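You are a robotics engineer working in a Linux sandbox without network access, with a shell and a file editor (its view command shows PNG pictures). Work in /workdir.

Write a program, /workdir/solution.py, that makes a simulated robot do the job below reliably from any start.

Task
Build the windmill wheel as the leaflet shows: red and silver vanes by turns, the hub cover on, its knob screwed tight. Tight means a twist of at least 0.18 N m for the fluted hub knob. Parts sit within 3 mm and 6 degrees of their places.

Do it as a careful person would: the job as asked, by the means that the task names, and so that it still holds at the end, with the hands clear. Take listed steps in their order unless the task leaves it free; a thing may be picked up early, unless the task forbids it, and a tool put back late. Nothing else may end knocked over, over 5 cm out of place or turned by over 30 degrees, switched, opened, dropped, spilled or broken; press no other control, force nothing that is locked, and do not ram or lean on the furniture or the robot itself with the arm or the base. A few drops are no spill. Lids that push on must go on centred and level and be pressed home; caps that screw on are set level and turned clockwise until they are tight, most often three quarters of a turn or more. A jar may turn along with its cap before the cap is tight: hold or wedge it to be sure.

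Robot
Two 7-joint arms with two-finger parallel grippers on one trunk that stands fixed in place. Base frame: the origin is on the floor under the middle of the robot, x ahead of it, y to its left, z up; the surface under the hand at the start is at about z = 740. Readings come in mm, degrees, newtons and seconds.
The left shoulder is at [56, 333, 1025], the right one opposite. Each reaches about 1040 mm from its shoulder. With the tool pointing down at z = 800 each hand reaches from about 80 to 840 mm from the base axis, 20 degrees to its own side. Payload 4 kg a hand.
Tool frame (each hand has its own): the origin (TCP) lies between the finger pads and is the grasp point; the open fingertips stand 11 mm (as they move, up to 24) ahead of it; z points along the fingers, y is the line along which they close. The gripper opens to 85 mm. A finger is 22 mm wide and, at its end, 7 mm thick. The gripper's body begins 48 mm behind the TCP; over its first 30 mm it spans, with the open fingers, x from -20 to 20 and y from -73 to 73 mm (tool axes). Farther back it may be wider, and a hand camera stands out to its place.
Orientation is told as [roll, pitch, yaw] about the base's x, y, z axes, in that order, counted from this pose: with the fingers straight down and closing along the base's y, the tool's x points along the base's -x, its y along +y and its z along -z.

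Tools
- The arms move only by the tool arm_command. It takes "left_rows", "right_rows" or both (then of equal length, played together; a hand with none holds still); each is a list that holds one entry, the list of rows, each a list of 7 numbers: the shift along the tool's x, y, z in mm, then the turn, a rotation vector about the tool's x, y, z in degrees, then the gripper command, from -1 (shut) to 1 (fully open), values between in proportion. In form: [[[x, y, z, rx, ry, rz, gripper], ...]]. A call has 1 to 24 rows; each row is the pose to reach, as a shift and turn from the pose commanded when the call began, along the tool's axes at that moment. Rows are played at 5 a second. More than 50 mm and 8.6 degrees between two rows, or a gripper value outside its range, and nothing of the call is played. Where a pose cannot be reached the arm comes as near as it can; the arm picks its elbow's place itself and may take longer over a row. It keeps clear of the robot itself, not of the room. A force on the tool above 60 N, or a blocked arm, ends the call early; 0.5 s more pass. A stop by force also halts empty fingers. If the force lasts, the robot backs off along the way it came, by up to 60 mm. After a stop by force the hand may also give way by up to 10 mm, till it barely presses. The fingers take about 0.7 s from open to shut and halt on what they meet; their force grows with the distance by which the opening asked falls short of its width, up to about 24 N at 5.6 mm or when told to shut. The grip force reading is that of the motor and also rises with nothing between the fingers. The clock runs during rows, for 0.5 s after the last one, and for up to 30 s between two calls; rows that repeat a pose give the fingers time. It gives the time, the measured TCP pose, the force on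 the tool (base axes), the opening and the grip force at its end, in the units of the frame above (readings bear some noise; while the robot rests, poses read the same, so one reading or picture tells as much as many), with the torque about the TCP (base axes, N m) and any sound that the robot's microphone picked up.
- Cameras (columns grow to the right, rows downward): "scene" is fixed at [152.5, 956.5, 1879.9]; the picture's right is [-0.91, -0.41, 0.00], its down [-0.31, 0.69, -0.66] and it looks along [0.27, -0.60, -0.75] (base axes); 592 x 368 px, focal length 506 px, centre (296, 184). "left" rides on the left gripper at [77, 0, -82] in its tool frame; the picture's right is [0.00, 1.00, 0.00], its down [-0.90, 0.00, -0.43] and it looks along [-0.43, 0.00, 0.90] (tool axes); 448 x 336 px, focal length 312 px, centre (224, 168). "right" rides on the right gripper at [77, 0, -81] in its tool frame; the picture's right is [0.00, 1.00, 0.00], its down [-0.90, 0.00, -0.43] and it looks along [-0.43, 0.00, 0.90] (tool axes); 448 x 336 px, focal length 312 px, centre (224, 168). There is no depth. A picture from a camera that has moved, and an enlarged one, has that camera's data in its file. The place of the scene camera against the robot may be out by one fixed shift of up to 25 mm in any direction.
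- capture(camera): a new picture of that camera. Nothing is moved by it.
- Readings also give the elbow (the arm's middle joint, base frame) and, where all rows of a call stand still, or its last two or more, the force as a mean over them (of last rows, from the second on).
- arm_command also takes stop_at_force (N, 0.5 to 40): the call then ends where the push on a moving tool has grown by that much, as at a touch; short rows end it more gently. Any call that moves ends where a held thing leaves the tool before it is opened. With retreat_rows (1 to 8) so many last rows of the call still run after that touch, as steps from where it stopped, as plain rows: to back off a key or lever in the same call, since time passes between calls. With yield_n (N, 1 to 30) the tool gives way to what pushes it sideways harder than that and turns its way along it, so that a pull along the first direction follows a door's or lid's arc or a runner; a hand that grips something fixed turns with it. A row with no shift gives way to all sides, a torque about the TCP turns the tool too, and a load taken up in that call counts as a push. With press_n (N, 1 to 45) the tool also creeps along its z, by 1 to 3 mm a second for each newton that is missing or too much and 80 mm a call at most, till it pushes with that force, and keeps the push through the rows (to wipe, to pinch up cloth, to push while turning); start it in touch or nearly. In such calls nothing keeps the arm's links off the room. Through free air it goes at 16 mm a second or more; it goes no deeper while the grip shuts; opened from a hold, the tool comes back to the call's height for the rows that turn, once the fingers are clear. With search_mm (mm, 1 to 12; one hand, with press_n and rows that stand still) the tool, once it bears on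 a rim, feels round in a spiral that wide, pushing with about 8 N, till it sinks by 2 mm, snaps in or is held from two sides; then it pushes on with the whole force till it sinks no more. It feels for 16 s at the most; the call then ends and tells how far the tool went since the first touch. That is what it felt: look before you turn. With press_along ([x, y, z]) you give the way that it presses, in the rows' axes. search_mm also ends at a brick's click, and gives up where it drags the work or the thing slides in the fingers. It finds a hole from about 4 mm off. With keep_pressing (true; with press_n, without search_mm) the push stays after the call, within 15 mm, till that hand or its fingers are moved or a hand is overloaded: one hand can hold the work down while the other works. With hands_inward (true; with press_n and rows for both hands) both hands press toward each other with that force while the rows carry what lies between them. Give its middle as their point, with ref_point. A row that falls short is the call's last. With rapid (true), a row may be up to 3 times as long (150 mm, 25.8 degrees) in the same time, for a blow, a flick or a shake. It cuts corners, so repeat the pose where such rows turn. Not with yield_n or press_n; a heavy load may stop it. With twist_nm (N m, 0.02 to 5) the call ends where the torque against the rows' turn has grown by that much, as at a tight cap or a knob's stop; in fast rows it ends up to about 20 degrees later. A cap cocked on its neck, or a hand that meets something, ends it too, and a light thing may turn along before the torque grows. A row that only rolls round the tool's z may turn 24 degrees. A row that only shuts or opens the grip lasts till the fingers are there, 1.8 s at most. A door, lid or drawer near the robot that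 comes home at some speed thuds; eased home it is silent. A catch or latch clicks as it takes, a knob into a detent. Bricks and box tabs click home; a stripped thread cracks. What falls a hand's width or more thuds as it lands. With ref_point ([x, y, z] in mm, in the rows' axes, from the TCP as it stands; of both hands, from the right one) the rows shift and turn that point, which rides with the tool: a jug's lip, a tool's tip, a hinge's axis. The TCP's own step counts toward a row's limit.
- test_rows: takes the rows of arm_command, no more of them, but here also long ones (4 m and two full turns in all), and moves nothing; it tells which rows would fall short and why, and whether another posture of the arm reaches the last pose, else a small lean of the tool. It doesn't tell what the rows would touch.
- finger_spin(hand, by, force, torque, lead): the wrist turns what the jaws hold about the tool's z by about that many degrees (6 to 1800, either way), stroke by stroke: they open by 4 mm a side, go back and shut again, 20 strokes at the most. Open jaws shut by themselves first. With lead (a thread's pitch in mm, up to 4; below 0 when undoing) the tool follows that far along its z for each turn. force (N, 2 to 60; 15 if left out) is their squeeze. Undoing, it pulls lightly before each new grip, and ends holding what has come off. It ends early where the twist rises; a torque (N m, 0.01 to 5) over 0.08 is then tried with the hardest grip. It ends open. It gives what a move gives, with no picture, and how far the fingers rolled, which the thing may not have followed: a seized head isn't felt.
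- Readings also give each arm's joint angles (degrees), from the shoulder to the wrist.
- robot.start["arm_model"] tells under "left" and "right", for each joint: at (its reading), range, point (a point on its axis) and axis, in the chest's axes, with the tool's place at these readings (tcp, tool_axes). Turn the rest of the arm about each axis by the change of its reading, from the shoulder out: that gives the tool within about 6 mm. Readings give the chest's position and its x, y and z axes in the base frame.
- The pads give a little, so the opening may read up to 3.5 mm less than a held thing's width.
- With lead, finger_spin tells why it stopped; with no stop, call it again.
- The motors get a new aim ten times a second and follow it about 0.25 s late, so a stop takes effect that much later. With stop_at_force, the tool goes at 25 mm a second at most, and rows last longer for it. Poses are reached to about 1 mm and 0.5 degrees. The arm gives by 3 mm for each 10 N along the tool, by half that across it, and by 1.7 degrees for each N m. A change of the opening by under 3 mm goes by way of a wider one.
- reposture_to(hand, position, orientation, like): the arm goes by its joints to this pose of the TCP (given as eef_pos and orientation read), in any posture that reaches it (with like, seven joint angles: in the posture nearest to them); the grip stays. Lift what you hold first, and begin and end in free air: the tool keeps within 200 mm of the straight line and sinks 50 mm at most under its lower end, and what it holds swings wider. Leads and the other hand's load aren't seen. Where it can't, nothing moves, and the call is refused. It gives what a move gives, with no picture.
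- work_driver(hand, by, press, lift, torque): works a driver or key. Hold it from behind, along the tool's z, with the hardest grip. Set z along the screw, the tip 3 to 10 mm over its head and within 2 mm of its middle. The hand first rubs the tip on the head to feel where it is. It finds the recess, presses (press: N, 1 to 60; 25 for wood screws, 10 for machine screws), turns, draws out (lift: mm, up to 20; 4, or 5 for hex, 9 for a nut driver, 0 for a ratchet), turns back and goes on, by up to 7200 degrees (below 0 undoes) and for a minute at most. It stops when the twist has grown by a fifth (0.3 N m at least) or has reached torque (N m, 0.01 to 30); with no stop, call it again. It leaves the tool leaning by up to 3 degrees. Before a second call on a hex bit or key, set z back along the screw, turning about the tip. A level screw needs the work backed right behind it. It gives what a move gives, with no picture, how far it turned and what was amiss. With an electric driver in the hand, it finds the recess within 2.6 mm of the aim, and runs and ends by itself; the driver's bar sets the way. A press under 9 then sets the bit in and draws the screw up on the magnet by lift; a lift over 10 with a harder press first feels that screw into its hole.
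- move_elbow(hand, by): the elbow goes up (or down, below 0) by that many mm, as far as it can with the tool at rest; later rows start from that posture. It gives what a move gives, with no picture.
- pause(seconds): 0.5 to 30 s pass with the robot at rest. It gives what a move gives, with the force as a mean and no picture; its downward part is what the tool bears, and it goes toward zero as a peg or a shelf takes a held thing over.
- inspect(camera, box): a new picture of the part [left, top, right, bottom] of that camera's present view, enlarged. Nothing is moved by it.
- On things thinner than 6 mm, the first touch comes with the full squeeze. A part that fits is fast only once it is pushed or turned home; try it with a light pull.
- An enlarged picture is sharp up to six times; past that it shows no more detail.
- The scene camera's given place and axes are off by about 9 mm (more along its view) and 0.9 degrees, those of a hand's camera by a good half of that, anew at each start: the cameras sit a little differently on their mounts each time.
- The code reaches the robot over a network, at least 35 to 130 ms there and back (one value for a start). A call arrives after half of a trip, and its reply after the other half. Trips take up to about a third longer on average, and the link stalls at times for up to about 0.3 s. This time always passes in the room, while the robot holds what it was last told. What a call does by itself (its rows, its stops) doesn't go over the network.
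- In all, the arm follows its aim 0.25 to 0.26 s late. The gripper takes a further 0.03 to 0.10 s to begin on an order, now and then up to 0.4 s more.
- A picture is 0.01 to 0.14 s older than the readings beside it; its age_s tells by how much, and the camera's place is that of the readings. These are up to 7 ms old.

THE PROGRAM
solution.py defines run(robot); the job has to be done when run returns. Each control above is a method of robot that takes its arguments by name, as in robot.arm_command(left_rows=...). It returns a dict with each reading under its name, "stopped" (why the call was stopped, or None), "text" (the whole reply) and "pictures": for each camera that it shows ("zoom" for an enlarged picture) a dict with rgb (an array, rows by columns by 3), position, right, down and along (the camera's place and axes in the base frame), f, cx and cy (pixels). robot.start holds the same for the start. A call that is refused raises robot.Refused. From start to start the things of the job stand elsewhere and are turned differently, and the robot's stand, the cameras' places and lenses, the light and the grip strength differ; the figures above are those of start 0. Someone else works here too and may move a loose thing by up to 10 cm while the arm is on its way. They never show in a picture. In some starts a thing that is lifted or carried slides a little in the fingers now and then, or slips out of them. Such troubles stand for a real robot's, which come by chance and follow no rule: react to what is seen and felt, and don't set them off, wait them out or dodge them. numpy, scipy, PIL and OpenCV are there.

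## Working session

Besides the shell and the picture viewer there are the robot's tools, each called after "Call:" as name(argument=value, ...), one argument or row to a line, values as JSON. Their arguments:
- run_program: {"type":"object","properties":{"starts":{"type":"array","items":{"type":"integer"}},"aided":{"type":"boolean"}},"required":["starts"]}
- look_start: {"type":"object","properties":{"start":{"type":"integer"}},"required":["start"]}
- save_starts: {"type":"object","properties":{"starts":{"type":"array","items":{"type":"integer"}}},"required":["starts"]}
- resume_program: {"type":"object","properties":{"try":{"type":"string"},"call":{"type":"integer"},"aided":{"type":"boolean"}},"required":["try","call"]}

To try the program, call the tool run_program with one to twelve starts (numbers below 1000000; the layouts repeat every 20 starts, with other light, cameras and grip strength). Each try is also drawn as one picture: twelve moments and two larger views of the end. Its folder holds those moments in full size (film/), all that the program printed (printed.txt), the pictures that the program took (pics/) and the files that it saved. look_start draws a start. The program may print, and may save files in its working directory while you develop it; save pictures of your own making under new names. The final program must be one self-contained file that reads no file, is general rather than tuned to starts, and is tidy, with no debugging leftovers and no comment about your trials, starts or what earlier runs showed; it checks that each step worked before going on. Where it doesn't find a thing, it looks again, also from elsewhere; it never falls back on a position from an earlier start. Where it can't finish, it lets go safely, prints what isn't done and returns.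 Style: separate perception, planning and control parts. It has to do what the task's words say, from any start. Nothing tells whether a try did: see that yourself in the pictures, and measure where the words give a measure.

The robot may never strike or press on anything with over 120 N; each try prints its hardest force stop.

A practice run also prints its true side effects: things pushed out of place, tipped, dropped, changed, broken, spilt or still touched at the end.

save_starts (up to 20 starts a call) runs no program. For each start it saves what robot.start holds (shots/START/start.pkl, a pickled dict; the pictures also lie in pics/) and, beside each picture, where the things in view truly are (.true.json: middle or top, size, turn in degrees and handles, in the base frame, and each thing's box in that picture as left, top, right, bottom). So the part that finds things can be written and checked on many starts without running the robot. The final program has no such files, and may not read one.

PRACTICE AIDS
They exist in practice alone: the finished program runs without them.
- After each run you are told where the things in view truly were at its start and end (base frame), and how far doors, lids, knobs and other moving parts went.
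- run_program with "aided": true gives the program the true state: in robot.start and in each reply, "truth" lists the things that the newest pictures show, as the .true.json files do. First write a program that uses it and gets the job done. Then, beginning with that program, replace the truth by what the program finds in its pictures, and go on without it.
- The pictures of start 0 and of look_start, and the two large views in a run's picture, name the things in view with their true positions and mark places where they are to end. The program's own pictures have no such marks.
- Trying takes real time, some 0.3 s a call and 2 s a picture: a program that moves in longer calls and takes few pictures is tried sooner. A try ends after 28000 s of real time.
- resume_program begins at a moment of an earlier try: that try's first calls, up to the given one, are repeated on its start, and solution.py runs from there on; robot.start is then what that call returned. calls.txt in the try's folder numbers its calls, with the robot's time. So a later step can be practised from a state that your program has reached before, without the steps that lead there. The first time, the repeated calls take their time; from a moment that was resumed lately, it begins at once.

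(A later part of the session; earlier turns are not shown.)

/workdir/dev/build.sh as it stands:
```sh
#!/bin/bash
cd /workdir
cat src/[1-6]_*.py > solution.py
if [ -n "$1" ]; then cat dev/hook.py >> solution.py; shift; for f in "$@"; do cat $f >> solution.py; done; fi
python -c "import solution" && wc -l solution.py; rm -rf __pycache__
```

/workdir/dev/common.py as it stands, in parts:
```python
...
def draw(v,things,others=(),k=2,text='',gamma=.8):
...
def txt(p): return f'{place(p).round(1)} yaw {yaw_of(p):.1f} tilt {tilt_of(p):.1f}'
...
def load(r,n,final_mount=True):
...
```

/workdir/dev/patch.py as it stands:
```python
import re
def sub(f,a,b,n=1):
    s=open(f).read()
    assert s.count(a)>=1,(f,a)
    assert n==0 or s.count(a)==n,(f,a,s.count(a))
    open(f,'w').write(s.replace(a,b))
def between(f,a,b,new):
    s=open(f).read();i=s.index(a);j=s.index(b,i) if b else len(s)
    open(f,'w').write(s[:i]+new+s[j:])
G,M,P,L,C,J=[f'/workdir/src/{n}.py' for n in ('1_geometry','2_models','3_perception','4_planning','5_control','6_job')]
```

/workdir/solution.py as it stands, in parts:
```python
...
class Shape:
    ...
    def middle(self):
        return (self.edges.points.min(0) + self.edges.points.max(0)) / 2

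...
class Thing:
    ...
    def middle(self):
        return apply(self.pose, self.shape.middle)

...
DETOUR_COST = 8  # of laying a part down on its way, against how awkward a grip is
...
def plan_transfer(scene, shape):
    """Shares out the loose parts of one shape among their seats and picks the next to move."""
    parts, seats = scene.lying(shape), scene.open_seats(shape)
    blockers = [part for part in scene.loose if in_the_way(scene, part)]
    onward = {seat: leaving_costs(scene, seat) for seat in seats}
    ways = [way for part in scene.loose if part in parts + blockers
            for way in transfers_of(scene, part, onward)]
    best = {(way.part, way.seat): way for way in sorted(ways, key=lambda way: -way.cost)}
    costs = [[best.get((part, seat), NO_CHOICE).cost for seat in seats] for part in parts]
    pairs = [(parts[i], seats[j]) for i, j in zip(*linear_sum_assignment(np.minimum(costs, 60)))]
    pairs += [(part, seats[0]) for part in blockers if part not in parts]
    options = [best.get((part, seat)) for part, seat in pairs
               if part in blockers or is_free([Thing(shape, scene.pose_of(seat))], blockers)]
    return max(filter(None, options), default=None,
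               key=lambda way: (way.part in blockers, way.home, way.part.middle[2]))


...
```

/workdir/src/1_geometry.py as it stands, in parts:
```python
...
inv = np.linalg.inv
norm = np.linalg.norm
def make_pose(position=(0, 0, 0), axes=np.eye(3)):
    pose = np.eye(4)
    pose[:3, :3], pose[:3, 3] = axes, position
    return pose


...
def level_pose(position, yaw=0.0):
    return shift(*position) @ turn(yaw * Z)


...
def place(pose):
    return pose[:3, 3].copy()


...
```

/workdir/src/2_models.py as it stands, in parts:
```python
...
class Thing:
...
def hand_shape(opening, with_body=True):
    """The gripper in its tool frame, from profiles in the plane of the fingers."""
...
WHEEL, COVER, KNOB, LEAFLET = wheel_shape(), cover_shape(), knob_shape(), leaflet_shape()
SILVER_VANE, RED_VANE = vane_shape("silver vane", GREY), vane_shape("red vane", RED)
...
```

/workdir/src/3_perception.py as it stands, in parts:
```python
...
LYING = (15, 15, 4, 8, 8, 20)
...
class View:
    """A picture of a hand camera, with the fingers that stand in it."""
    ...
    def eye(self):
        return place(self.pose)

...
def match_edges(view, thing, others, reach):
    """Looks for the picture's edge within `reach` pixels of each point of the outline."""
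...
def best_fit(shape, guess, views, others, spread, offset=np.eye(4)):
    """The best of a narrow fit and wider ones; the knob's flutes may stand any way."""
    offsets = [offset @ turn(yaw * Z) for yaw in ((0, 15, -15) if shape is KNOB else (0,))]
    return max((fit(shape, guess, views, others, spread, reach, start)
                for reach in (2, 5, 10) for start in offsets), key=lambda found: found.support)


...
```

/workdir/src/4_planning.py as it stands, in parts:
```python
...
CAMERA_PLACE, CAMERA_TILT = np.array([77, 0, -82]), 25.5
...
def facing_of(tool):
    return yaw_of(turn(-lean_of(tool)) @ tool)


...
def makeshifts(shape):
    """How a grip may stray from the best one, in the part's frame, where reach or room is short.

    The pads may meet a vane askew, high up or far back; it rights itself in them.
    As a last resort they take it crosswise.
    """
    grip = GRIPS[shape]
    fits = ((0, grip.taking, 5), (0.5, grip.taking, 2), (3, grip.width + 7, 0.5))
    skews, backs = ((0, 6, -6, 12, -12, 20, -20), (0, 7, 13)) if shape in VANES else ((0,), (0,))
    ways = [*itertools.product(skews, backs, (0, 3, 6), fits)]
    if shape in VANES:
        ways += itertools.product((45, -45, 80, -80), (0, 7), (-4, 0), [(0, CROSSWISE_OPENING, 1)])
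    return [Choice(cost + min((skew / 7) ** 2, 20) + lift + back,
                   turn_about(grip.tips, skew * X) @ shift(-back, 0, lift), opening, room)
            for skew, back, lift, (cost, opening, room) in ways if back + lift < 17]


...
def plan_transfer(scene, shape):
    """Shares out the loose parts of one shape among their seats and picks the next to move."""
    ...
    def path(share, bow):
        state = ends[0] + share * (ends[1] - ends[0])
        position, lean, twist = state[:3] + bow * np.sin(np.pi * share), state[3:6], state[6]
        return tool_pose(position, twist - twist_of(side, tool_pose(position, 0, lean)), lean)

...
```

```bash
cd /workdir && cat > /tmp/r43.py <<'E'
exec(open('/workdir/dev/common.py').read())
for n in (52,55,58,61,63,64,65,68,69,70,73,75,76,77,79):
    v,sc=load('28.43',n);t0=time.time();t=plan_transfer(sc,RED_VANE)
    print(n,t and (t.side,round(t.cost,1),t.home,t.grip.opening,t.grip.room,txt(t.part.pose),place(inv(t.part.pose)@t.grip.tool)),round(time.time()-t0,1))
E
python /tmp/r43.py; python - <<'E'
exec(open('/workdir/dev/patch.py').read())
sub(L,'''    As a last resort they take it crosswise.
''','''    As a last resort they brush past its neighbours or take it crosswise.
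''')
sub(L,'''    fits = ((0, grip.taking, 5), (0.5, grip.taking, 2), (3, grip.width + 7, 0.5))
''','''    fits = ((0, grip.taking, 5), (0.5, grip.taking, 2), (3, grip.width + 7, 0.5),
            (14, grip.width + 6, -1.5))
''')
E
echo; python /tmp/r43.py; python dev/t2.py
```

```text
52 None 1.9
55 None 1.7
58 None 2.3
61 None 1.8
63 ('left', np.float64(29.1), True, 36, 1, '[674.5 -93.6 759.9] yaw -55.1 tilt 15.9', array([-19.77, -18.64,  30.64])) 1.6
64 ('right', np.float64(19.1), True, 21, 0.5, '[676.  -94.2 761.2] yaw -54.2 tilt 15.9', array([-19.77,  -3.38,  44.18])) 1.7
65 None 1.7
68 ('left', np.float64(29.1), True, 36, 1, '[674.9 -93.1 756.6] yaw -55.2 tilt 13.6', array([-19.77, -18.64,  30.64])) 1.7
69 ('right', np.float64(19.1), True, 21, 0.5, '[675.8 -94.1 761.2] yaw -54.3 tilt 15.9', array([-19.77,  -3.38,  44.18])) 2.2
70 None 1.7
73 None 1.7
75 ('right', np.float64(22.1), True, 21, 0.5, '[674.6 -93.8 761. ] yaw -55.1 tilt 16.5', array([-25.77,  -3.07,  41.19])) 1.6
76 ('right', np.float64(18.8), True, 21, 0.5, '[674.7 -93.9 763. ] yaw -54.8 tilt 17.0', array([-25.77,   0.  ,  38.35])) 1.5
77 None 1.8
79 ('right', np.float64(21.0), True, 21, 0.5, '[674.7 -93.7 762. ] yaw -55.1 tilt 16.9', array([-22.71,  -3.06,  41.15])) 1.6

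52 ('left', np.float64(16.3), True, 20, -1.5, '[674.9 -93.7 756.3] yaw -55.3 tilt 14.6', array([-12.77,  -0.  ,  38.35])) 1.7
55 ('right', np.float64(16.8), True, 20, -1.5, '[674.9 -93.7 756.3] yaw -55.3 tilt 14.6', array([-12.77,  -0.  ,  38.35])) 1.6
58 ('right', np.float64(16.7), True, 20, -1.5, '[674.8 -93.4 757.4] yaw -55.2 tilt 14.6', array([-12.77,   0.  ,  38.35])) 1.5
61 ('right', np.float64(16.7), True, 20, -1.5, '[674.8 -93.4 757.4] yaw -55.2 tilt 14.6', array([-12.77,   0.  ,  38.35])) 1.5
63 ('right', np.float64(17.0), True, 20, -1.5, '[674.5 -93.6 759.9] yaw -55.1 tilt 15.9', array([-12.77,   0.  ,  38.35])) 1.5
64 ('right', np.float64(15.9), True, 20, -1.5, '[676.  -94.2 761.2] yaw -54.2 tilt 15.9', array([-1.5 , -2.51, 35.87])) 1.5
65 ('right', np.float64(26.9), True, 20, -1.5, '[677.2 -93.1 758.5] yaw -55.1 tilt 15.0', array([-19.77,   0.  ,  41.35])) 1.9
68 ('right', np.float64(16.6), True, 20, -1.5, '[674.9 -93.1 756.6] yaw -55.2 tilt 13.6', array([-12.77,  -0.  ,  38.35])) 1.5
69 ('right', np.float64(15.9), True, 20, -1.5, '[675.8 -94.1 761.2] yaw -54.3 tilt 15.9', array([-1.5 , -2.51, 35.87])) 1.5
70 ('right', np.float64(26.9), True, 20, -1.5, '[676.9 -93.2 758.7] yaw -55.0 tilt 15.1', array([-19.77,   0.  ,  41.35])) 1.9
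73 ('right', np.float64(26.9), True, 20, -1.5, '[676.9 -93.2 758.7] yaw -55.0 tilt 15.1', array([-19.77,   0.  ,  41.35])) 1.9
75 ('right', np.float64(17.4), True, 20, -1.5, '[674.6 -93.8 761. ] yaw -55.1 tilt 16.5', array([-5.67, -5.31, 36.99])) 1.6
76 ('right', np.float64(16.2), True, 20, -1.5, '[674.7 -93.9 763. ] yaw -54.8 tilt 17.0', array([-1.5 , -2.51, 35.87])) 1.8
77 ('right', np.float64(17.4), True, 20, -1.5, '[674.8 -93.5 760.8] yaw -55.1 tilt 16.2', array([-5.67, -5.31, 36.99])) 1.9
79 ('right', np.float64(16.3), True, 20, -1.5, '[674.7 -93.7 762. ] yaw -55.1 tilt 16.9', array([-1.5 , -2.51, 35.87])) 1.6
0 cal33 onw0 l l21 r l | r l l r | r | l | left 135 lean 0 tw 67 rest -61 36 face -0 0.0 9.7
1 cal33 onw0 l l10 l r6 | l l l10 r | r | l | right 135 lean 0 tw 66 rest 69 36 face -0 0.0 10.1
2 cal33 onw0 l l l r | l r l r | r | l | left 135 lean 0 tw 63 rest -63 36 face -0 0.0 8.7
3 cal33 onw0 l20 l10 l10 r | r10 r l20 r | r | l12 | right 135 lean 0 tw 75 rest 164 18 face -270 0.1 6.4
4 cal33 onw0 l l l r | l r l r | r | l | right 135 lean 0 tw 67 rest 97 36 face -0 0.0 9.1
5 cal33 onw0 l l10 r l | l r l r | r | l | left 135 lean 0 tw 63 rest -97 36 face -0 0.0 8.7
6 cal33 onw0 l l l r | l l10 l r | r | l | left 135 lean 0 tw 63 rest -65 36 face -0 0.0 9.1
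7 cal33 onw0 l l l r | l l l r | r | l12 | right 135 lean 0 tw 66 rest 78 36 face 0 0.0 9.5
8 cal33 onw0 l l r10 l | r r l r10 | r | l | left 135 lean 0 tw 70 rest -66 36 face 0 0.0 11.5
9 cal33 onw0 l10 l l10 r | r10 r l10 r | r12 | l12 | right 135 lean 0 tw 62 rest 111 36 face -0 0.0 9.9
10 cal33 onw0 l l l r | l r10 l r10 | r | l | left 135 lean 0 tw 67 rest -68 36 face 0 0.0 10.7
11 cal33 onw0 l28 l20 r12 l12 | r10 r l20 r10 | r12 | l36 | right 135 lean 0 tw 69 rest 113 36 face -0 0.0 7.9
12 cal33 onw0 r21 l28 r10 l10 | r10 l28 r r10 | r12 | l24 | right 135 lean 0 tw 66 rest 110 36 face -0 0.0 8.1
13 cal33 onw0 l10 r l10 l21 | l10 r l r | r12 | l24 | right 135 lean 0 tw 61 rest 105 36 face -0 0.0 8.3
14 cal33 onw0 l10 l l r | l r l r | r | l | left 135 lean 0 tw 65 rest -97 36 face 0 0.0 10.4
15 cal33 onw0 l l r l10 | l l l r | r | l | right 135 lean 0 tw 66 rest 68 36 face 0 0.0 9.4
16 cal33 onw0 l l l r | l r l r | r | l12 | left 135 lean 0 tw 67 rest -60 36 face -0 0.0 8.3
17 cal33 onw0 l l l10 r | r l r l | r | l | left 135 lean 0 tw 61 rest -68 36 face 0 0.0 8.0
18 cal33 onw0 l l l r | l l r r | r | l | right 135 lean 0 tw 68 rest 106 36 face 0 0.0 8.1
19 cal33 onw0 l l r l | l10 r l l | r | l | left 135 lean 0 tw 67 rest -70 36 face -0 0.0 7.5
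```

```bash
cd /workdir && python - <<'E'
exec(open('/workdir/dev/patch.py').read())
sub(L,'''    return max(filter(None, options), default=None,
               key=lambda way: (way.part in blockers, way.home, way.part.middle[2]))
''','''
    def urgency(way):
        return way.part in blockers, way.grip.cost < DETOUR_COST, way.home, way.part.middle[2]

    return max(filter(None, options), key=urgency, default=None)
''')
E
python dev/t2.py | cut -c1-70; awk 'length > 100' src/*.py; dev/build.sh; python -m pyflakes solution.py 2>&1 | head; ls runs | tr '\n' ' ' | cut -c1-900; ls dev
```

```text
0 cal33 onw0 l l21 r l | r l l r | r | l | left 135 lean 0 tw 67 rest 
1 cal33 onw0 l l10 l r6 | l l l10 r | r | l | right 135 lean 0 tw 66 r
2 cal33 onw0 l l l r | l r l r | r | l | left 135 lean 0 tw 63 rest -6
3 cal33 onw0 l20 l10 l10 r | r10 r l20 r | r | l12 | right 135 lean 0 
4 cal33 onw0 l l l r | l r l r | r | l | right 135 lean 0 tw 67 rest 9
5 cal33 onw0 l l10 r l | l r l r | r | l | left 135 lean 0 tw 63 rest 
6 cal33 onw0 l l l r | l l10 l r | r | l | left 135 lean 0 tw 63 rest 
7 cal33 onw0 l l l r | l l l r | r | l12 | right 135 lean 0 tw 66 rest
8 cal33 onw0 l l r10 l | r r l r10 | r | l | left 135 lean 0 tw 70 res
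9 cal33 onw0 l10 l l10 r | r10 r l10 r | r12 | l12 | right 135 lean 0 
10 cal33 onw0 l l l r | l r10 l r10 | r | l | left 135 lean 0 tw 67 re
11 cal33 onw0 l28 l20 r12 l12 | r10 r l20 r10 | r12 | l36 | right 135 
12 cal33 onw0 r21 l28 r10 l10 | r10 l28 r r10 | r12 | l24 | right 135 
13 cal33 onw0 l10 r l10 l21 | l10 r l r | r12 | l24 | right 135 lean 0
14 cal33 onw0 l10 l l r | l r l r | r | l | left 135 lean 0 tw 65 rest
15 cal33 onw0 l l r l10 | l l l r | r | l | right 135 lean 0 tw 66 res
16 cal33 onw0 l l l r | l r l r | r | l12 | left 135 lean 0 tw 67 rest
17 cal33 onw0 l l l10 r | r l r l | r | l | left 135 lean 0 tw 61 rest
18 cal33 onw0 l l l r | l l r r | r | l | right 135 lean 0 tw 68 rest 
19 cal33 onw0 l l r l | l10 r l l | r | l | left 135 lean 0 tw 67 rest
1991 solution.py
python3.13: No module named pyflakes
--
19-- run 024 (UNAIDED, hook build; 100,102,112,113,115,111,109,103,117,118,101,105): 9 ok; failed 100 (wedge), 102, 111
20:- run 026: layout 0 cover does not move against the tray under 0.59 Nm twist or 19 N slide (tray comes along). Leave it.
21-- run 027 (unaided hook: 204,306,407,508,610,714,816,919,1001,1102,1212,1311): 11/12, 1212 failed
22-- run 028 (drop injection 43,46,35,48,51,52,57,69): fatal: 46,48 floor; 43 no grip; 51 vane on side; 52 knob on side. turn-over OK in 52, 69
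002_start4 003_start8 004_start8 005_start4 006_start4 007_start4 008_start4 009_start2 010_start0 010_start12 010_start2 011_start0 011_start12 011_start2 012_start0 013_start11 013_start12 013_start2 013_start5 014_start4 015_start0 016_start1 016_start3 016_start6 016_start7 016_start8 016_start9 017_start8 019_start20 019_start24 019_start30 019_start33 019_start34 019_start35 019_start36 019_start37 019_start38 019_start39 020_start35 021_start35 022_start33 022_start35 022_start41 022_start43 022_start46 022_start48 023_start43 023_start46 024_start100 024_start101 024_start102 024_start103 024_start105 024_start109 024_start111 024_start112 024_start113 024_start115 024_start117 024_start118 025_start102 025_start111 026_start100 027_start1001 027_start1102 027_start1212 027_start1311 027_start204 027_start306 027_start407 027_start508 027_start610 027_start714 027_start816 027_st
a8.pkl
ba.py
bias.py
brief.sh
build.sh
common.py
crop.py
ctx.sh
drops.sh
hook.py
knobfit.py
knobturn.py
knobviews.py
leaf.py
lib0.py
m1.py
mont.py
moves.py
patch.py
reach.py
show.py
slides.py
t1.py
t2.py
t_fallen.py
t_false.py
t_fits.py
t_foot.py
t_load.py
t_turn.py
tri.py
x_aim.py
x_drop.py
x_knob.py
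x_p.py
x_post.py
x_pull.py
x_slide.py
x_twist.py
```

Call:
run_program(
  starts=[2000,2001,2002,2003,2004,2005,2006,2007,2008,2009],
)

```text
start 2000: the program ran to its end; ended at 526 s after 259 calls; force stops 0; side effects: none; picture: runs/029_start2000/film.png
truly, at the start (base frame, mm): windmill wheel frame middle [579.0, 12.0, 771.0], turned -84.0 degrees; silver windmill vane middle [562.0, 466.0, 755.0], turned 120.0 degrees; red windmill vane middle [517.0, 251.0, 756.0], turned 0.0 degrees; silver windmill vane middle [517.0, 335.0, 756.0], turned 0.0 degrees; red windmill vane middle [581.0, -204.0, 757.0], turned 156.0 degrees; silver windmill vane middle [742.0, 431.0, 756.0], turned -178.0 degrees; red windmill vane middle [664.0, 335.0, 756.0], turned 0.0 degrees; silver windmill vane middle [493.0, -433.0, 756.0], turned 61.0 degrees; red windmill vane middle [501.0, -309.0, 756.0], turned 0.0 degrees; windmill hub cover middle [733.0, -327.0, 755.0], turned 90.0 degrees; fluted hub knob middle [645.0, 187.0, 754.0], turned -113.0 degrees; windmill parts tray middle [580.0, -308.0, 747.0], turned -90.0 degrees; windmill vane tray middle [595.0, 335.0, 747.0], turned -90.0 degrees
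truly, at the end (base frame, mm): windmill wheel frame middle [576.0, 1.0, 771.0], turned -85.0 degrees; silver windmill vane middle [583.0, -88.0, 760.0], turned -85.0 degrees; red windmill vane middle [644.0, -57.0, 760.0], turned -40.0 degrees; silver windmill vane middle [665.0, 9.0, 760.0], turned 6.0 degrees; red windmill vane middle [508.0, 59.0, 760.0], turned 140.0 degrees; silver windmill vane middle [486.0, -6.0, 760.0], turned -176.0 degrees; red windmill vane middle [518.0, -67.0, 760.0], turned -131.0 degrees; silver windmill vane middle [568.0, 91.0, 760.0], turned 95.0 degrees; red windmill vane middle [634.0, 69.0, 760.0], turned 50.0 degrees; windmill hub cover middle [733.0, -327.0, 755.0], turned 94.0 degrees; fluted hub knob middle [645.0, 187.0, 754.0], turned -113.0 degrees; windmill vane tray middle [595.0, 335.0, 747.0], turned -90.0 degrees; windmill parts tray middle [579.0, -318.0, 747.0], turned -86.0 degrees
Setback: the red vane has left the left hand
Setback: the hub cover is caught on something
Setback: the hub cover is caught on something
Setback: the hub cover is caught on something
Not done: the hub cover; setting the knob on; screwing the knob tight; the last check

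start 2001: the program ran to its end; ended at 713 s after 349 calls; force stops 0; side effects: none; picture: runs/029_start2001/film.png
truly, at the start (base frame, mm): windmill wheel frame middle [565.0, 91.0, 771.0], turned 91.0 degrees; silver windmill vane middle [456.0, 558.0, 756.0], turned -47.0 degrees; red windmill vane middle [430.0, 273.0, 752.0], turned -1.0 degrees; silver windmill vane middle [417.0, 435.0, 756.0], turned 0.0 degrees; red windmill vane middle [361.0, -26.0, 752.0], turned 0.0 degrees; silver windmill vane middle [609.0, 553.0, 756.0], turned -77.0 degrees; red windmill vane middle [564.0, 435.0, 756.0], turned 0.0 degrees; silver windmill vane middle [443.0, -329.0, 756.0], turned -171.0 degrees; red windmill vane middle [461.0, -238.0, 756.0], turned -4.0 degrees; windmill hub cover middle [616.0, -238.0, 754.0], turned -4.0 degrees; fluted hub knob middle [613.0, 325.0, 756.0], turned -110.0 degrees; windmill vane tray middle [495.0, 435.0, 747.0], turned -90.0 degrees; windmill parts tray middle [539.0, -243.0, 747.0], turned -94.0 degrees; windmill leaflet middle [852.0, 188.0, 873.0], turned -96.0 degrees
truly, at the end (base frame, mm): windmill wheel frame middle [560.0, 92.0, 771.0], turned 89.0 degrees; silver windmill vane middle [559.0, 2.0, 760.0], turned -90.0 degrees; red windmill vane middle [497.0, 156.0, 760.0], turned 135.0 degrees; silver windmill vane middle [561.0, 182.0, 760.0], turned 89.0 degrees; red windmill vane middle [496.0, 29.0, 760.0], turned -135.0 degrees; silver windmill vane middle [650.0, 91.0, 760.0], turned 0.0 degrees; red windmill vane middle [624.0, 155.0, 760.0], turned 45.0 degrees; silver windmill vane middle [470.0, 93.0, 760.0], turned 179.0 degrees; red windmill vane middle [623.0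, 28.0, 760.0], turned -46.0 degrees; windmill hub cover middle [560.0, 92.0, 782.0], turned 20.0 degrees; fluted hub knob middle [560.0, 92.0, 804.0], turned -167.0 degrees; windmill vane tray middle [495.0, 435.0, 747.0], turned -90.0 degrees; windmill parts tray middle [539.0, -243.0, 747.0], turned -94.0 degrees
Setback: the hub cover does not lie where it was seen before
The windmill wheel is built and its knob is tight.

start 2002: the program ran to its end; ended at 713 s after 335 calls; force stops 0; side effects: none; picture: runs/029_start2002/film.png
truly, at the start (base frame, mm): windmill wheel frame middle [597.0, 33.0, 771.0], turned -176.0 degrees; silver windmill vane middle [455.0, 491.0, 754.0], turned 107.0 degrees; red windmill vane middle [545.0, 255.0, 756.0], turned 4.0 degrees; silver windmill vane middle [539.0, 339.0, 756.0], turned 4.0 degrees; red windmill vane middle [531.0, -212.0, 756.0], turned 1.0 degrees; silver windmill vane middle [562.0, 470.0, 756.0], turned -98.0 degrees; red windmill vane middle [686.0, 348.0, 756.0], turned 4.0 degrees; silver windmill vane middle [525.0, -455.0, 754.0], turned -69.0 degrees; red windmill vane middle [532.0, -296.0, 756.0], turned 1.0 degrees; windmill hub cover middle [681.0, -270.0, 754.0], turned -180.0 degrees; fluted hub knob middle [687.0, 232.0, 756.0], turned 114.0 degrees; windmill vane tray middle [617.0, 344.0, 747.0], turned -86.0 degrees; windmill parts tray middle [611.0, -294.0, 747.0], turned -89.0 degrees
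truly, at the end (base frame, mm): windmill wheel frame middle [595.0, 31.0, 771.0], turned -178.0 degrees; silver windmill vane middle [684.0, 33.0, 760.0], turned 1.0 degrees; red windmill vane middle [657.0, 96.0, 760.0], turned 46.0 degrees; silver windmill vane middle [598.0, -59.0, 760.0], turned -88.0 degrees; red windmill vane middle [529.0, 93.0, 760.0], turned 136.0 degrees; silver windmill vane middle [505.0, 29.0, 760.0], turned -179.0 degrees; red windmill vane middle [533.0, -34.0, 760.0], turned -133.0 degrees; silver windmill vane middle [592.0, 121.0, 760.0], turned 92.0 degrees; red windmill vane middle [660.0, -31.0, 760.0], turned -43.0 degrees; windmill hub cover middle [595.0, 31.0, 782.0], turned -172.0 degrees; fluted hub knob middle [595.0, 31.0, 804.0], turned 59.0 degrees; windmill vane tray middle [617.0, 344.0, 747.0], turned -86.0 degrees; windmill parts tray middle [611.0, -294.0, 747.0], turned -89.0 degrees
Setback: the hub cover does not lie where it was seen before
Setback: the knob does not lie where it was seen before
The windmill wheel is built and its knob is tight.

start 2003: the program ran to its end; ended at 697 s after 333 calls; force stops 0; side effects: none; picture: runs/029_start2003/film.png
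truly, at the start (base frame, mm): windmill wheel frame middle [664.0, -94.0, 771.0], turned -174.0 degrees; silver windmill vane middle [569.0, 422.0, 756.0], turned -111.0 degrees; red windmill vane middle [450.0, 189.0, 756.0], turned 40.0 degrees; silver windmill vane middle [536.0, 295.0, 756.0], turned -7.0 degrees; red windmill vane middle [530.0, -303.0, 756.0], turned 2.0 degrees; silver windmill vane middle [697.0, 374.0, 756.0], turned -6.0 degrees; red windmill vane middle [682.0, 278.0, 756.0], turned -7.0 degrees; silver windmill vane middle [510.0, -531.0, 756.0], turned 85.0 degrees; red windmill vane middle [533.0, -387.0, 756.0], turned 2.0 degrees; windmill hub cover middle [690.0, -422.0, 754.0], turned 82.0 degrees; fluted hub knob middle [679.0, 162.0, 756.0], turned -93.0 degrees; windmill vane tray middle [614.0, 286.0, 747.0], turned -97.0 degrees; windmill parts tray middle [611.0, -385.0, 747.0], turned -88.0 degrees
truly, at the end (base frame, mm): windmill wheel frame middle [663.0, -107.0, 771.0], turned -178.0 degrees; silver windmill vane middle [752.0, -103.0, 760.0], turned 3.0 degrees; red windmill vane middle [723.0, -41.0, 760.0], turned 47.0 degrees; silver windmill vane middle [573.0, -111.0, 760.0], turned -177.0 degrees; red windmill vane middle [597.0, -46.0, 760.0], turned 137.0 degrees; silver windmill vane middle [660.0, -17.0, 760.0], turned 91.0 degrees; red windmill vane middle [729.0, -167.0, 760.0], turned -42.0 degrees; silver windmill vane middle [667.0, -196.0, 760.0], turned -87.0 degrees; red windmill vane middle [602.0, -173.0, 760.0], turned -133.0 degrees; windmill hub cover middle [663.0, -107.0, 782.0], turned 95.0 degrees; fluted hub knob middle [663.0, -107.0, 804.0], turned -162.0 degrees; windmill parts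 tray middle [611.0, -385.0, 747.0], turned -88.0 degrees; windmill vane tray middle [614.0, 286.0, 747.0], turned -97.0 degrees
Setback: the hub cover does not lie where it was seen before
The windmill wheel is built and its knob is tight.

start 2004: the program ran to its end; ended at 721 s after 325 calls; force stops 0; side effects: none; picture: runs/029_start2004/film.png
truly, at the start (base frame, mm): windmill wheel frame middle [579.0, 61.0, 771.0], turned -16.0 degrees; silver windmill vane middle [529.0, 535.0, 756.0], turned 92.0 degrees; red windmill vane middle [526.0, 332.0, 756.0], turned -6.0 degrees; silver windmill vane middle [535.0, 415.0, 756.0], turned -6.0 degrees; red windmill vane middle [585.0, -157.0, 756.0], turned 3.0 degrees; silver windmill vane middle [691.0, 482.0, 756.0], turned -6.0 degrees; red windmill vane middle [682.0, 399.0, 756.0], turned -6.0 degrees; silver windmill vane middle [536.0, -363.0, 756.0], turned 8.0 degrees; red windmill vane middle [524.0, -280.0, 756.0], turned 8.0 degrees; windmill hub cover middle [687.0, -280.0, 754.0], turned 132.0 degrees; fluted hub knob middle [644.0, 311.0, 756.0], turned -117.0 degrees; windmill vane tray middle [613.0, 407.0, 747.0], turned -96.0 degrees; windmill parts tray middle [602.0, -269.0, 747.0], turned -82.0 degrees
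truly, at the end (base frame, mm): windmill wheel frame middle [574.0, 57.0, 771.0], turned -15.0 degrees; silver windmill vane middle [597.0, 144.0, 760.0], turned 75.0 degrees; red windmill vane middle [652.0, 102.0, 760.0], turned 30.0 degrees; silver windmill vane middle [661.0, 35.0, 760.0], turned -14.0 degrees; red windmill vane middle [619.0, -20.0, 760.0], turned -60.0 degrees; silver windmill vane middle [551.0, -29.0, 760.0], turned -105.0 degrees; red windmill vane middle [496.0, 12.0, 760.0], turned -150.0 degrees; silver windmill vane middle [487.0, 81.0, 760.0], turned 164.0 degrees; red windmill vane middle [529.0, 135.0, 760.0], turned 120.0 degrees; windmill hub cover middle [574.0, 58.0, 782.0], turned 166.0 degrees; fluted hub knob middle [574.0, 57.0, 804.0], turned 176.0 degrees; windmill vane tray middle [613.0, 407.0, 747.0], turned -96.0 degrees; windmill parts tray middle [602.0, -269.0, 747.0], turned -82.0 degrees
The windmill wheel is built and its knob is tight.

start 2005: the program ran to its end; ended at 710 s after 326 calls; force stops 0; side effects: none; picture: runs/029_start2005/film.png
truly, at the start (base frame, mm): windmill wheel frame middle [609.0, -26.0, 771.0], turned 105.0 degrees; silver windmill vane middle [520.0, 482.0, 752.0], turned 138.0 degrees; red windmill vane middle [590.0, 206.0, 756.0], turned 7.0 degrees; silver windmill vane middle [580.0, 289.0, 756.0], turned 7.0 degrees; red windmill vane middle [606.0, -273.0, 756.0], turned -14.0 degrees; silver windmill vane middle [716.0, 389.0, 756.0], turned 7.0 degrees; red windmill vane middle [726.0, 306.0, 756.0], turned 7.0 degrees; silver windmill vane middle [544.0, -478.0, 756.0], turned 56.0 degrees; red windmill vane middle [586.0, -354.0, 756.0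], turned -14.0 degrees; windmill hub cover middle [744.0, -363.0, 754.0], turned 65.0 degrees; fluted hub knob middle [699.0, 191.0, 756.0], turned 124.0 degrees; windmill vane tray middle [658.0, 298.0, 747.0], turned -83.0 degrees; windmill parts tray middle [662.0, -373.0, 747.0], turned -104.0 degrees
truly, at the end (base frame, mm): windmill wheel frame middle [611.0, -28.0, 771.0], turned 105.0 degrees; silver windmill vane middle [588.0, 59.0, 760.0], turned 105.0 degrees; red windmill vane middle [565.0, -105.0, 760.0], turned -121.0 degrees; silver windmill vane middle [524.0, -51.0, 760.0], turned -165.0 degrees; red windmill vane middle [533.0, 17.0, 760.0], turned 150.0 degrees; silver windmill vane middle [633.0, -115.0, 760.0], turned -75.0 degrees; red windmill vane middle [656.0, 50.0, 760.0], turned 60.0 degrees; silver windmill vane middle [697.0, -4.0, 760.0], turned 16.0 degrees; red windmill vane middle [688.0, -73.0, 760.0], turned -30.0 degrees; windmill hub cover middle [611.0, -28.0, 782.0], turned 108.0 degrees; fluted hub knob middle [611.0, -28.0, 804.0], turned 73.0 degrees; windmill parts tray middle [662.0, -373.0, 747.0], turned -104.0 degrees; windmill vane tray middle [658.0, 298.0, 747.0], turned -83.0 degrees
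Setback: the silver vane does not lie where it was seen before
The windmill wheel is built and its knob is tight.

start 2006: the program ran to its end; ended at 722 s after 339 calls; force stops 0; side effects: none; picture: runs/029_start2006/film.png
truly, at the start (base frame, mm): windmill wheel frame middle [603.0, 10.0, 771.0], turned -88.0 degrees; silver windmill vane middle [552.0, 464.0, 756.0], turned 2.0 degrees; red windmill vane middle [557.0, 297.0, 756.0], turned 2.0 degrees; silver windmill vane middle [554.0, 381.0, 756.0], turned 2.0 degrees; red windmill vane middle [459.0, -208.0, 756.0], turned 171.0 degrees; silver windmill vane middle [698.0, 469.0, 756.0], turned 2.0 degrees; red windmill vane middle [708.0, 352.0, 756.0], turned -58.0 degrees; silver windmill vane middle [502.0, -413.0, 756.0], turned -4.0 degrees; red windmill vane middle [509.0, -329.0, 756.0], turned -4.0 degrees; windmill hub cover middle [668.0, -297.0, 754.0], turned -156.0 degrees; fluted hub knob middle [566.0, 190.0, 752.0], turned 75.0 degrees; windmill vane tray middle [632.0, 383.0, 747.0], turned -88.0 degrees; windmill parts tray middle [587.0, -335.0, 747.0], turned -94.0 degrees
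truly, at the end (base frame, mm): windmill wheel frame middle [599.0, 3.0, 771.0], turned -91.0 degrees; silver windmill vane middle [689.0, 2.0, 760.0], turned -1.0 degrees; red windmill vane middle [661.0, -61.0, 760.0], turned -46.0 degrees; silver windmill vane middle [597.0, -87.0, 760.0], turned -91.0 degrees; red windmill vane middle [534.0, -60.0, 760.0], turned -135.0 degrees; silver windmill vane middle [509.0, 4.0, 760.0], turned 179.0 degrees; red windmill vane middle [663.0, 66.0, 760.0], turned 44.0 degrees; silver windmill vane middle [599.0, 93.0, 760.0], turned 90.0 degrees; red windmill vane middle [536.0, 67.0, 760.0], turned 135.0 degrees; windmill hub cover middle [599.0, 4.0, 782.0], turned -125.0 degrees; fluted hub knob middle [599.0, 3.0, 804.0], turned 12.0 degrees; windmill parts tray middle [587.0, -335.0, 747.0], turned -94.0 degrees; windmill vane tray middle [632.0, 383.0, 747.0], turned -88.0 degrees
The windmill wheel is built and its knob is tight.

start 2007: the program ran to its end; ended at 892 s after 377 calls; force stops 0; side effects: none; picture: runs/029_start2007/film.png
truly, at the start (base frame, mm): windmill wheel frame middle [588.0, 35.0, 771.0], turned 101.0 degrees; silver windmill vane middle [530.0, 476.0, 756.0], turned 60.0 degrees; red windmill vane middle [539.0, 244.0, 756.0], turned 6.0 degrees; silver windmill vane middle [517.0, 335.0, 756.0], turned 0.0 degrees; red windmill vane middle [500.0, -182.0, 756.0], turned 0.0 degrees; silver windmill vane middle [664.0, 419.0, 756.0], turned 0.0 degrees; red windmill vane middle [664.0, 335.0, 756.0], turned 0.0 degrees; silver windmill vane middle [558.0, -392.0, 756.0], turned 70.0 degrees; red windmill vane middle [500.0, -266.0, 756.0], turned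 0.0 degrees; windmill hub cover middle [664.0, -224.0, 754.0], turned 80.0 degrees; fluted hub knob middle [797.0, 237.0, 752.0], turned 89.0 degrees; windmill vane tray middle [595.0, 335.0, 747.0], turned -90.0 degrees; windmill parts tray middle [578.0, -266.0, 747.0], turned -90.0 degrees; windmill leaflet middle [876.0, -86.0, 873.0], turned -94.0 degrees
truly, at the end (base frame, mm): windmill wheel frame middle [588.0, 29.0, 771.0], turned 100.0 degrees; silver windmill vane middle [676.0, 45.0, 760.0], turned 10.0 degrees; red windmill vane middle [639.0, 102.0, 760.0], turned 55.0 degrees; silver windmill vane middle [603.0, -59.0, 760.0], turned -80.0 degrees; red windmill vane middle [661.0, -23.0, 760.0], turned -35.0 degrees; silver windmill vane middle [499.0, 14.0, 760.0], turned -171.0 degrees; red windmill vane middle [537.0, -44.0, 760.0], turned -125.0 degrees; silver windmill vane middle [572.0, 117.0, 760.0], turned 100.0 degrees; red windmill vane middle [514.0, 80.0, 760.0], turned 145.0 degrees; windmill hub cover middle [588.0, 30.0, 782.0], turned 104.0 degrees; fluted hub knob middle [588.0, 29.0, 804.0], turned 22.0 degrees; windmill vane tray middle [595.0, 335.0, 747.0], turned -90.0 degrees; windmill parts tray middle [578.0, -266.0, 747.0], turned -90.0 degrees
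Setback: the silver vane has left the left hand
Setback: the silver vane does not lie where it was seen before
Setback: the hub cover has left the right hand
The windmill wheel is built and its knob is tight.

start 2008: the program ran to its end; ended at 616 s after 325 calls; force stops 0; side effects: none; picture: runs/029_start2008/film.png
truly, at the start (base frame, mm): windmill wheel frame middle [512.0, -32.0, 771.0], turned 1.0 degrees; silver windmill vane middle [475.0, 417.0, 756.0], turned -103.0 degrees; red windmill vane middle [461.0, 177.0, 756.0], turned 118.0 degrees; silver windmill vane middle [477.0, 290.0, 756.0], turned 2.0 degrees; red windmill vane middle [467.0, -254.0, 756.0], turned 170.0 degrees; silver windmill vane middle [609.0, 447.0, 754.0], turned 2.0 degrees; red windmill vane middle [624.0, 294.0, 756.0], turned 2.0 degrees; silver windmill vane middle [393.0, -462.0, 756.0], turned 34.0 degrees; red windmill vane middle [467.0, -345.0, 756.0], turned -6.0 degrees; windmill hub cover middle [599.0, -316.0, 754.0], turned -6.0 degrees; fluted hub knob middle [730.0, 227.0, 752.0], turned 103.0 degrees; windmill vane tray middle [556.0, 292.0, 747.0], turned -88.0 degrees; windmill parts tray middle [544.0, -353.0, 747.0], turned -96.0 degrees; windmill leaflet middle [869.0, -137.0, 873.0], turned -78.0 degrees
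truly, at the end (base frame, mm): windmill wheel frame middle [517.0, -37.0, 771.0], turned 2.0 degrees; red windmill vane middle [582.0, -98.0, 760.0], turned -43.0 degrees; silver windmill vane middle [606.0, -34.0, 760.0], turned 2.0 degrees; silver windmill vane middle [427.0, -39.0, 760.0], turned -179.0 degrees; red windmill vane middle [455.0, -102.0, 760.0], turned -134.0 degrees; silver windmill vane middle [514.0, 52.0, 760.0], turned 92.0 degrees; fluted hub knob middle [730.0, 227.0, 752.0], turned 103.0 degrees; windmill parts tray middle [544.0, -353.0, 747.0], turned -96.0 degrees; windmill vane tray middle [556.0, 292.0, 747.0], turned -88.0 degrees; tin lantern roof middle [673.0, 791.0, 753.0], turned 0.0 degrees
Setback: the red vane has left the right hand
Setback: the red vane has left the right hand
Setback: the red vane has left the right hand
Setback: the knob does not lie where it was seen before
Setback: the knob does not lie where it was seen before
Setback: the knob does not lie where it was seen before
Setback: the knob does not lie where it was seen before
Setback: the knob does not lie where it was seen before
Setback: the knob does not lie where it was seen before
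Setback: the knob does not lie where it was seen before
Setback: the knob does not lie where it was seen before
Setback: the knob does not lie where it was seen before
Setback: the knob does not lie where it was seen before
Not done: setting the knob on; screwing the knob tight; the last check

start 2009: the program ran to its end; ended at 672 s after 333 calls; force stops 0; side effects: none; picture: runs/029_start2009/film.png
truly, at the start (base frame, mm): windmill wheel frame middle [662.0, -32.0, 771.0], turned -92.0 degrees; silver windmill vane middle [534.0, 365.0, 756.0], turned -47.0 degrees; red windmill vane middle [590.0, 177.0, 756.0], turned 11.0 degrees; silver windmill vane middle [574.0, 259.0, 756.0], turned 11.0 degrees; red windmill vane middle [575.0, -283.0, 756.0], turned 11.0 degrees; silver windmill vane middle [737.0, 411.0, 756.0], turned -100.0 degrees; red windmill vane middle [718.0, 287.0, 756.0], turned 11.0 degrees; silver windmill vane middle [607.0, -447.0, 756.0], turned 11.0 degrees; red windmill vane middle [591.0, -365.0, 756.0], turned 11.0 degrees; windmill hub cover middle [749.0, -329.0, 754.0], turned 113.0 degrees; fluted hub knob middle [690.0, 210.0, 756.0], turned -131.0 degrees; windmill vane tray middle [651.0, 274.0, 747.0], turned -79.0 degrees; windmill parts tray middle [668.0, -350.0, 747.0], turned -79.0 degrees
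truly, at the end (base frame, mm): windmill wheel frame middle [660.0, -36.0, 771.0], turned -94.0 degrees; silver windmill vane middle [666.0, 53.0, 760.0], turned 86.0 degrees; red windmill vane middle [727.0, 22.0, 760.0], turned 41.0 degrees; silver windmill vane middle [749.0, -43.0, 760.0], turned -4.0 degrees; red windmill vane middle [601.0, 32.0, 760.0], turned 131.0 degrees; silver windmill vane middle [570.0, -30.0, 760.0], turned 176.0 degrees; red windmill vane middle [591.0, -95.0, 760.0], turned -140.0 degrees; silver windmill vane middle [653.0, -126.0, 760.0], turned -94.0 degrees; red windmill vane middle [718.0, -105.0, 760.0], turned -49.0 degrees; windmill hub cover middle [660.0, -36.0, 782.0], turned 126.0 degrees; fluted hub knob middle [660.0, -36.0, 804.0], turned 140.0 degrees; windmill parts tray middle [668.0, -350.0, 747.0], turned -79.0 degrees; windmill vane tray middle [651.0, 274.0, 747.0], turned -79.0 degrees
Setback: the red vane does not lie where it was seen before
The windmill wheel is built and its knob is tight.
```

```bash
cd /workdir; cp -r src bak/s7; ls runs/029_start2008/pics | grep png | tail -42 | tr '\n' ' '; cat runs/029_start2008/pics/$(ls runs/029_start2008/pics | grep json | tail -1) | head -c 700; python - <<'E'
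import cv2,glob,numpy as np
fs=sorted(glob.glob('/workdir/runs/029_start2008/pics/*.png'))[-6:]
ims=[cv2.imread(f) for f in fs]
for f,i in zip(fs,ims): cv2.putText(i,f[-14:],(3,14),0,.5,(0,255,255))
cv2.imwrite('/workdir/v/a.png',np.vstack([np.hstack(ims[:3]),np.hstack(ims[3:])]))
E
```

```text
219_right.png 221_right.png 228_right.png 230_right.png 233_right.png 240_right.png 242_right.png 245_right.png 252_right.png 261_right.png 263_right.png 265_right.png 267_right.png 275_right.png 285_right.png 293_right.png 296_left.png 299_left.png 302_left.png 304_left.png 307_left.png 311_left.png 313_left.png 316_left.png 319_left.png 321_left.png 324_left.png 327_left.png 330_left.png 333_left.png 335_left.png 338_left.png 341_left.png 343_left.png 347_left.png 349_left.png 351_left.png 354_left.png 356_left.png 359_left.png 361_left.png 365_left.png {"position": [805.7, 249.8, 887.5], "right": [0.2243, -0.9727, 0.0583], "down": [-0.8885, -0.1796, 0.4223], "along": [-0.4002, -0.1466, -0.9046], "f": 312.5, "cx": 224.0, "cy": 168.0, "age_s": 0.049}
```

View /workdir/v/a.png

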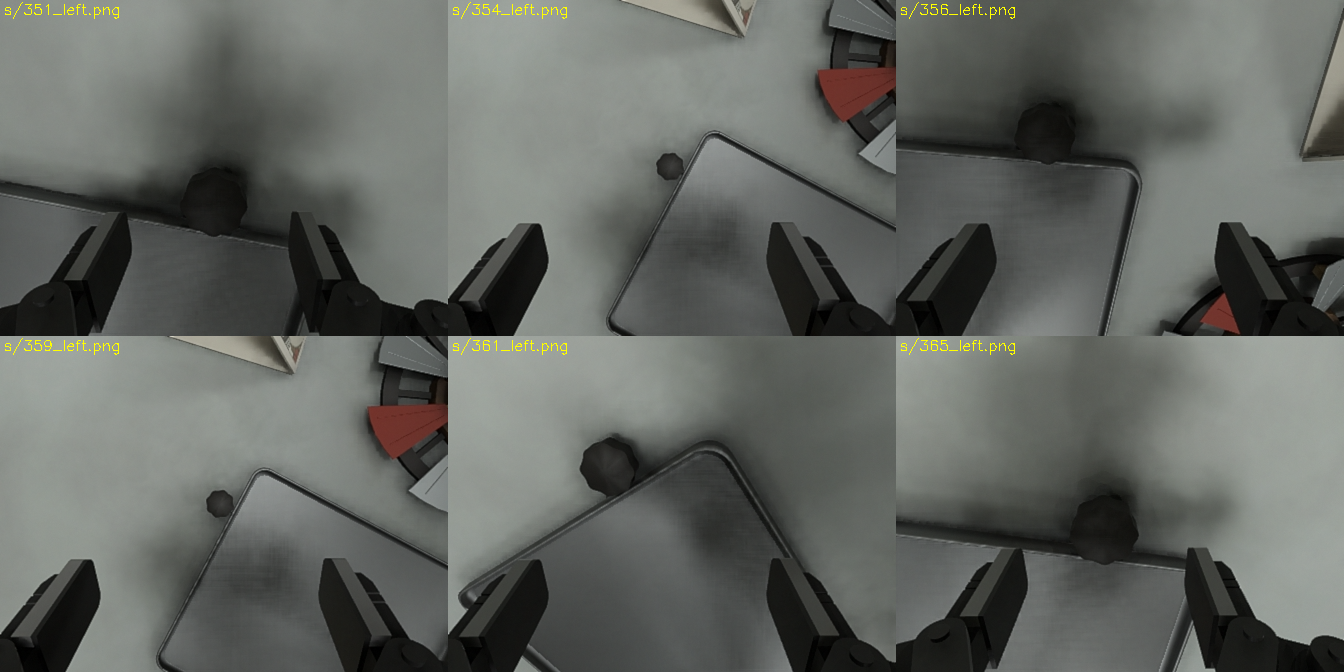

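```bash
cd /workdir && cat >> dev/common.py <<'E'
def pic_view(path,width=85,mount=np.eye(4)):
    p=json.load(open(path.replace('.png','.json')));p['rgb']=cv2.imread(path)[...,::-1].copy()
    cam=make_pose(p['position'],np.column_stack([p[k] for k in ('right','down','along')]))
    tool=cam@inv(make_pose(CAMERA_PLACE,np.column_stack([(0,1,0),(-.9026,0,-.4305),(-.4305,0,.9026)])))
    v=View(p,mount,Thing(hand_shape(width,False),tool));v.rgb=p['rgb'];v.tool=tool;return v
E
cat > /tmp/k8.py <<'E'
exec(open('/workdir/dev/common.py').read())
ims=[]
for f in sorted(glob.glob('/workdir/runs/029_start2008/pics/*_left.png'))[-26:]:
    v=pic_view(f,85)
    s=best_fit(KNOB,level_pose((730,227,740),13),[v],[],LYING)
    m=match_edges(v,Thing(KNOB,s.pose),[],2)
    print(f[-12:-9],round(norm(v.eye-place(s.pose))),round(facing_of(v.tool)),f'{s.support:.2f}/{s.count}',txt(s.pose),np.percentile(m.weights,[10,25,50,75]),round(v.grain[0],2))
    ims.append(draw(v,[s],k=1))
E
python /tmp/k8.py; echo; for p in knob "hub cover" "silver vane" "red vane"; do echo $p $(grep -h "FIT track_part" runs/02[4578]_*/printed.txt | grep "$p" | awk '{print $3}' | cut -d/ -f1 | sort -n | uniq -c | awk '$2<0.8{printf "%s:%s ",$2,$1}'); done
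```

```text
296 198 -31 0.77/53 [734.  227.9 738.4] yaw 14.3 tilt 8.3 [0.81 0.93 0.96 0.98] 0.5
299 168 13 0.52/51 [730.7 231.7 736. ] yaw 14.4 tilt 2.4 [0.   0.   0.77 0.94] 0.48
302 378 -60 0.86/48 [735.2 228.  740.1] yaw 13.1 tilt 2.3 [0.94 0.95 0.98 0.98] 0.54
304 205 -32 0.83/53 [734.2 229.7 737.8] yaw 13.5 tilt 3.9 [0.8  0.92 0.96 0.99] 0.45
307 170 13 0.56/50 [730.2 232.2 735.4] yaw 13.0 tilt 1.1 [0.   0.17 0.83 0.95] 0.47
311 381 -60 0.89/48 [735.1 227.7 737.6] yaw 12.7 tilt 1.6 [0.92 0.96 0.98 0.98] 0.54
313 205 -32 0.80/53 [734.2 229.4 738.1] yaw 13.2 tilt 4.4 [0.65 0.9  0.96 0.99] 0.44
316 168 13 0.52/51 [730.8 232.  735.5] yaw 13.6 tilt 1.1 [0.   0.   0.83 0.94] 0.49
319 379 -60 0.90/48 [734.8 227.9 737.6] yaw 13.1 tilt 0.7 [0.92 0.96 0.98 0.98] 0.51
321 204 12 0.49/48 [730.2 231.4 735.1] yaw 13.4 tilt 0.6 [0.   0.   0.67 0.92] 0.57
324 386 -60 0.91/48 [734.4 227.3 736.2] yaw 12.5 tilt 0.9 [0.91 0.95 0.98 0.98] 0.53
327 204 -33 0.82/53 [733.2 229.7 737.5] yaw 14.2 tilt 3.9 [0.77 0.9  0.96 0.99] 0.42
330 168 13 0.51/52 [731.7 231.2 736.6] yaw 15.3 tilt 5.9 [0.   0.15 0.84 0.93] 0.48
333 382 -60 0.91/48 [734.9 227.6 737.5] yaw 12.2 tilt 1.2 [0.92 0.95 0.98 0.98] 0.5
335 206 -33 0.80/53 [734.1 229.5 737.4] yaw 13.7 tilt 4.3 [0.7  0.91 0.96 0.99] 0.44
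338 169 13 0.53/50 [730.3 231.8 735.9] yaw 13.8 tilt 1.6 [0.   0.01 0.8  0.91] 0.48
341 379 -60 0.86/48 [735.2 227.8 740. ] yaw 13.5 tilt 2.3 [0.94 0.96 0.98 0.98] 0.52
343 201 13 0.55/48 [730.4 231.  735.1] yaw 14.0 tilt 1.7 [0.   0.19 0.81 0.91] 0.62
347 380 -60 0.88/48 [734.5 227.9 739.3] yaw 12.9 tilt 0.9 [0.93 0.96 0.98 0.98] 0.49
349 200 12 0.64/48 [730.  232.  736.7] yaw 13.3 tilt 0.9 [0.   0.3  0.89 0.97] 0.55
351 175 13 0.52/48 [730.8 232.3 736. ] yaw 13.3 tilt 1.0 [0.   0.   0.79 0.95] 0.49
354 382 -60 0.90/48 [735.  227.8 737.9] yaw 12.0 tilt 1.9 [0.91 0.95 0.98 0.98] 0.51
356 199 12 0.54/48 [730.2 231.1 734.9] yaw 13.0 tilt 1.5 [0.   0.06 0.83 0.92] 0.6
359 380 -60 0.88/48 [735.  227.9 738.3] yaw 12.6 tilt 1.7 [0.92 0.95 0.98 0.98] 0.52
361 205 -32 0.82/53 [734.1 229.9 737.4] yaw 13.1 tilt 3.8 [0.79 0.91 0.96 0.99] 0.45
365 170 13 0.57/51 [730.8 232.3 735.9] yaw 14.3 tilt 0.9 [0.   0.04 0.81 0.94] 0.53

knob 0.00:1 0.03:1 0.54:2 0.55:2 0.56:1 0.57:1 0.58:2 0.59:2 0.60:1 0.66:2 0.67:1 0.68:1 0.72:1 0.73:1 0.75:1 0.76:1 0.77:1
hub cover 0.01:1 0.43:1 0.49:1 0.58:1 0.63:2 0.65:1 0.66:1 0.69:1 0.72:2 0.73:1 0.75:1 0.76:1 0.77:1 0.78:2 0.79:1
silver vane 0.01:1 0.06:1 0.17:1 0.24:1 0.25:1 0.28:1 0.36:1 0.56:1 0.62:1 0.66:1 0.67:2 0.70:2 0.71:3 0.72:2 0.73:4 0.74:2 0.75:8 0.76:5 0.77:9 0.78:14 0.79:6
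red vane 0.00:2 0.01:1 0.33:3 0.34:5 0.35:1 0.36:1 0.41:1 0.47:1 0.49:4 0.50:3 0.64:1 0.65:1 0.66:1 0.68:1 0.70:1 0.74:3 0.75:1 0.76:1 0.77:1 0.78:1 0.79:3
```

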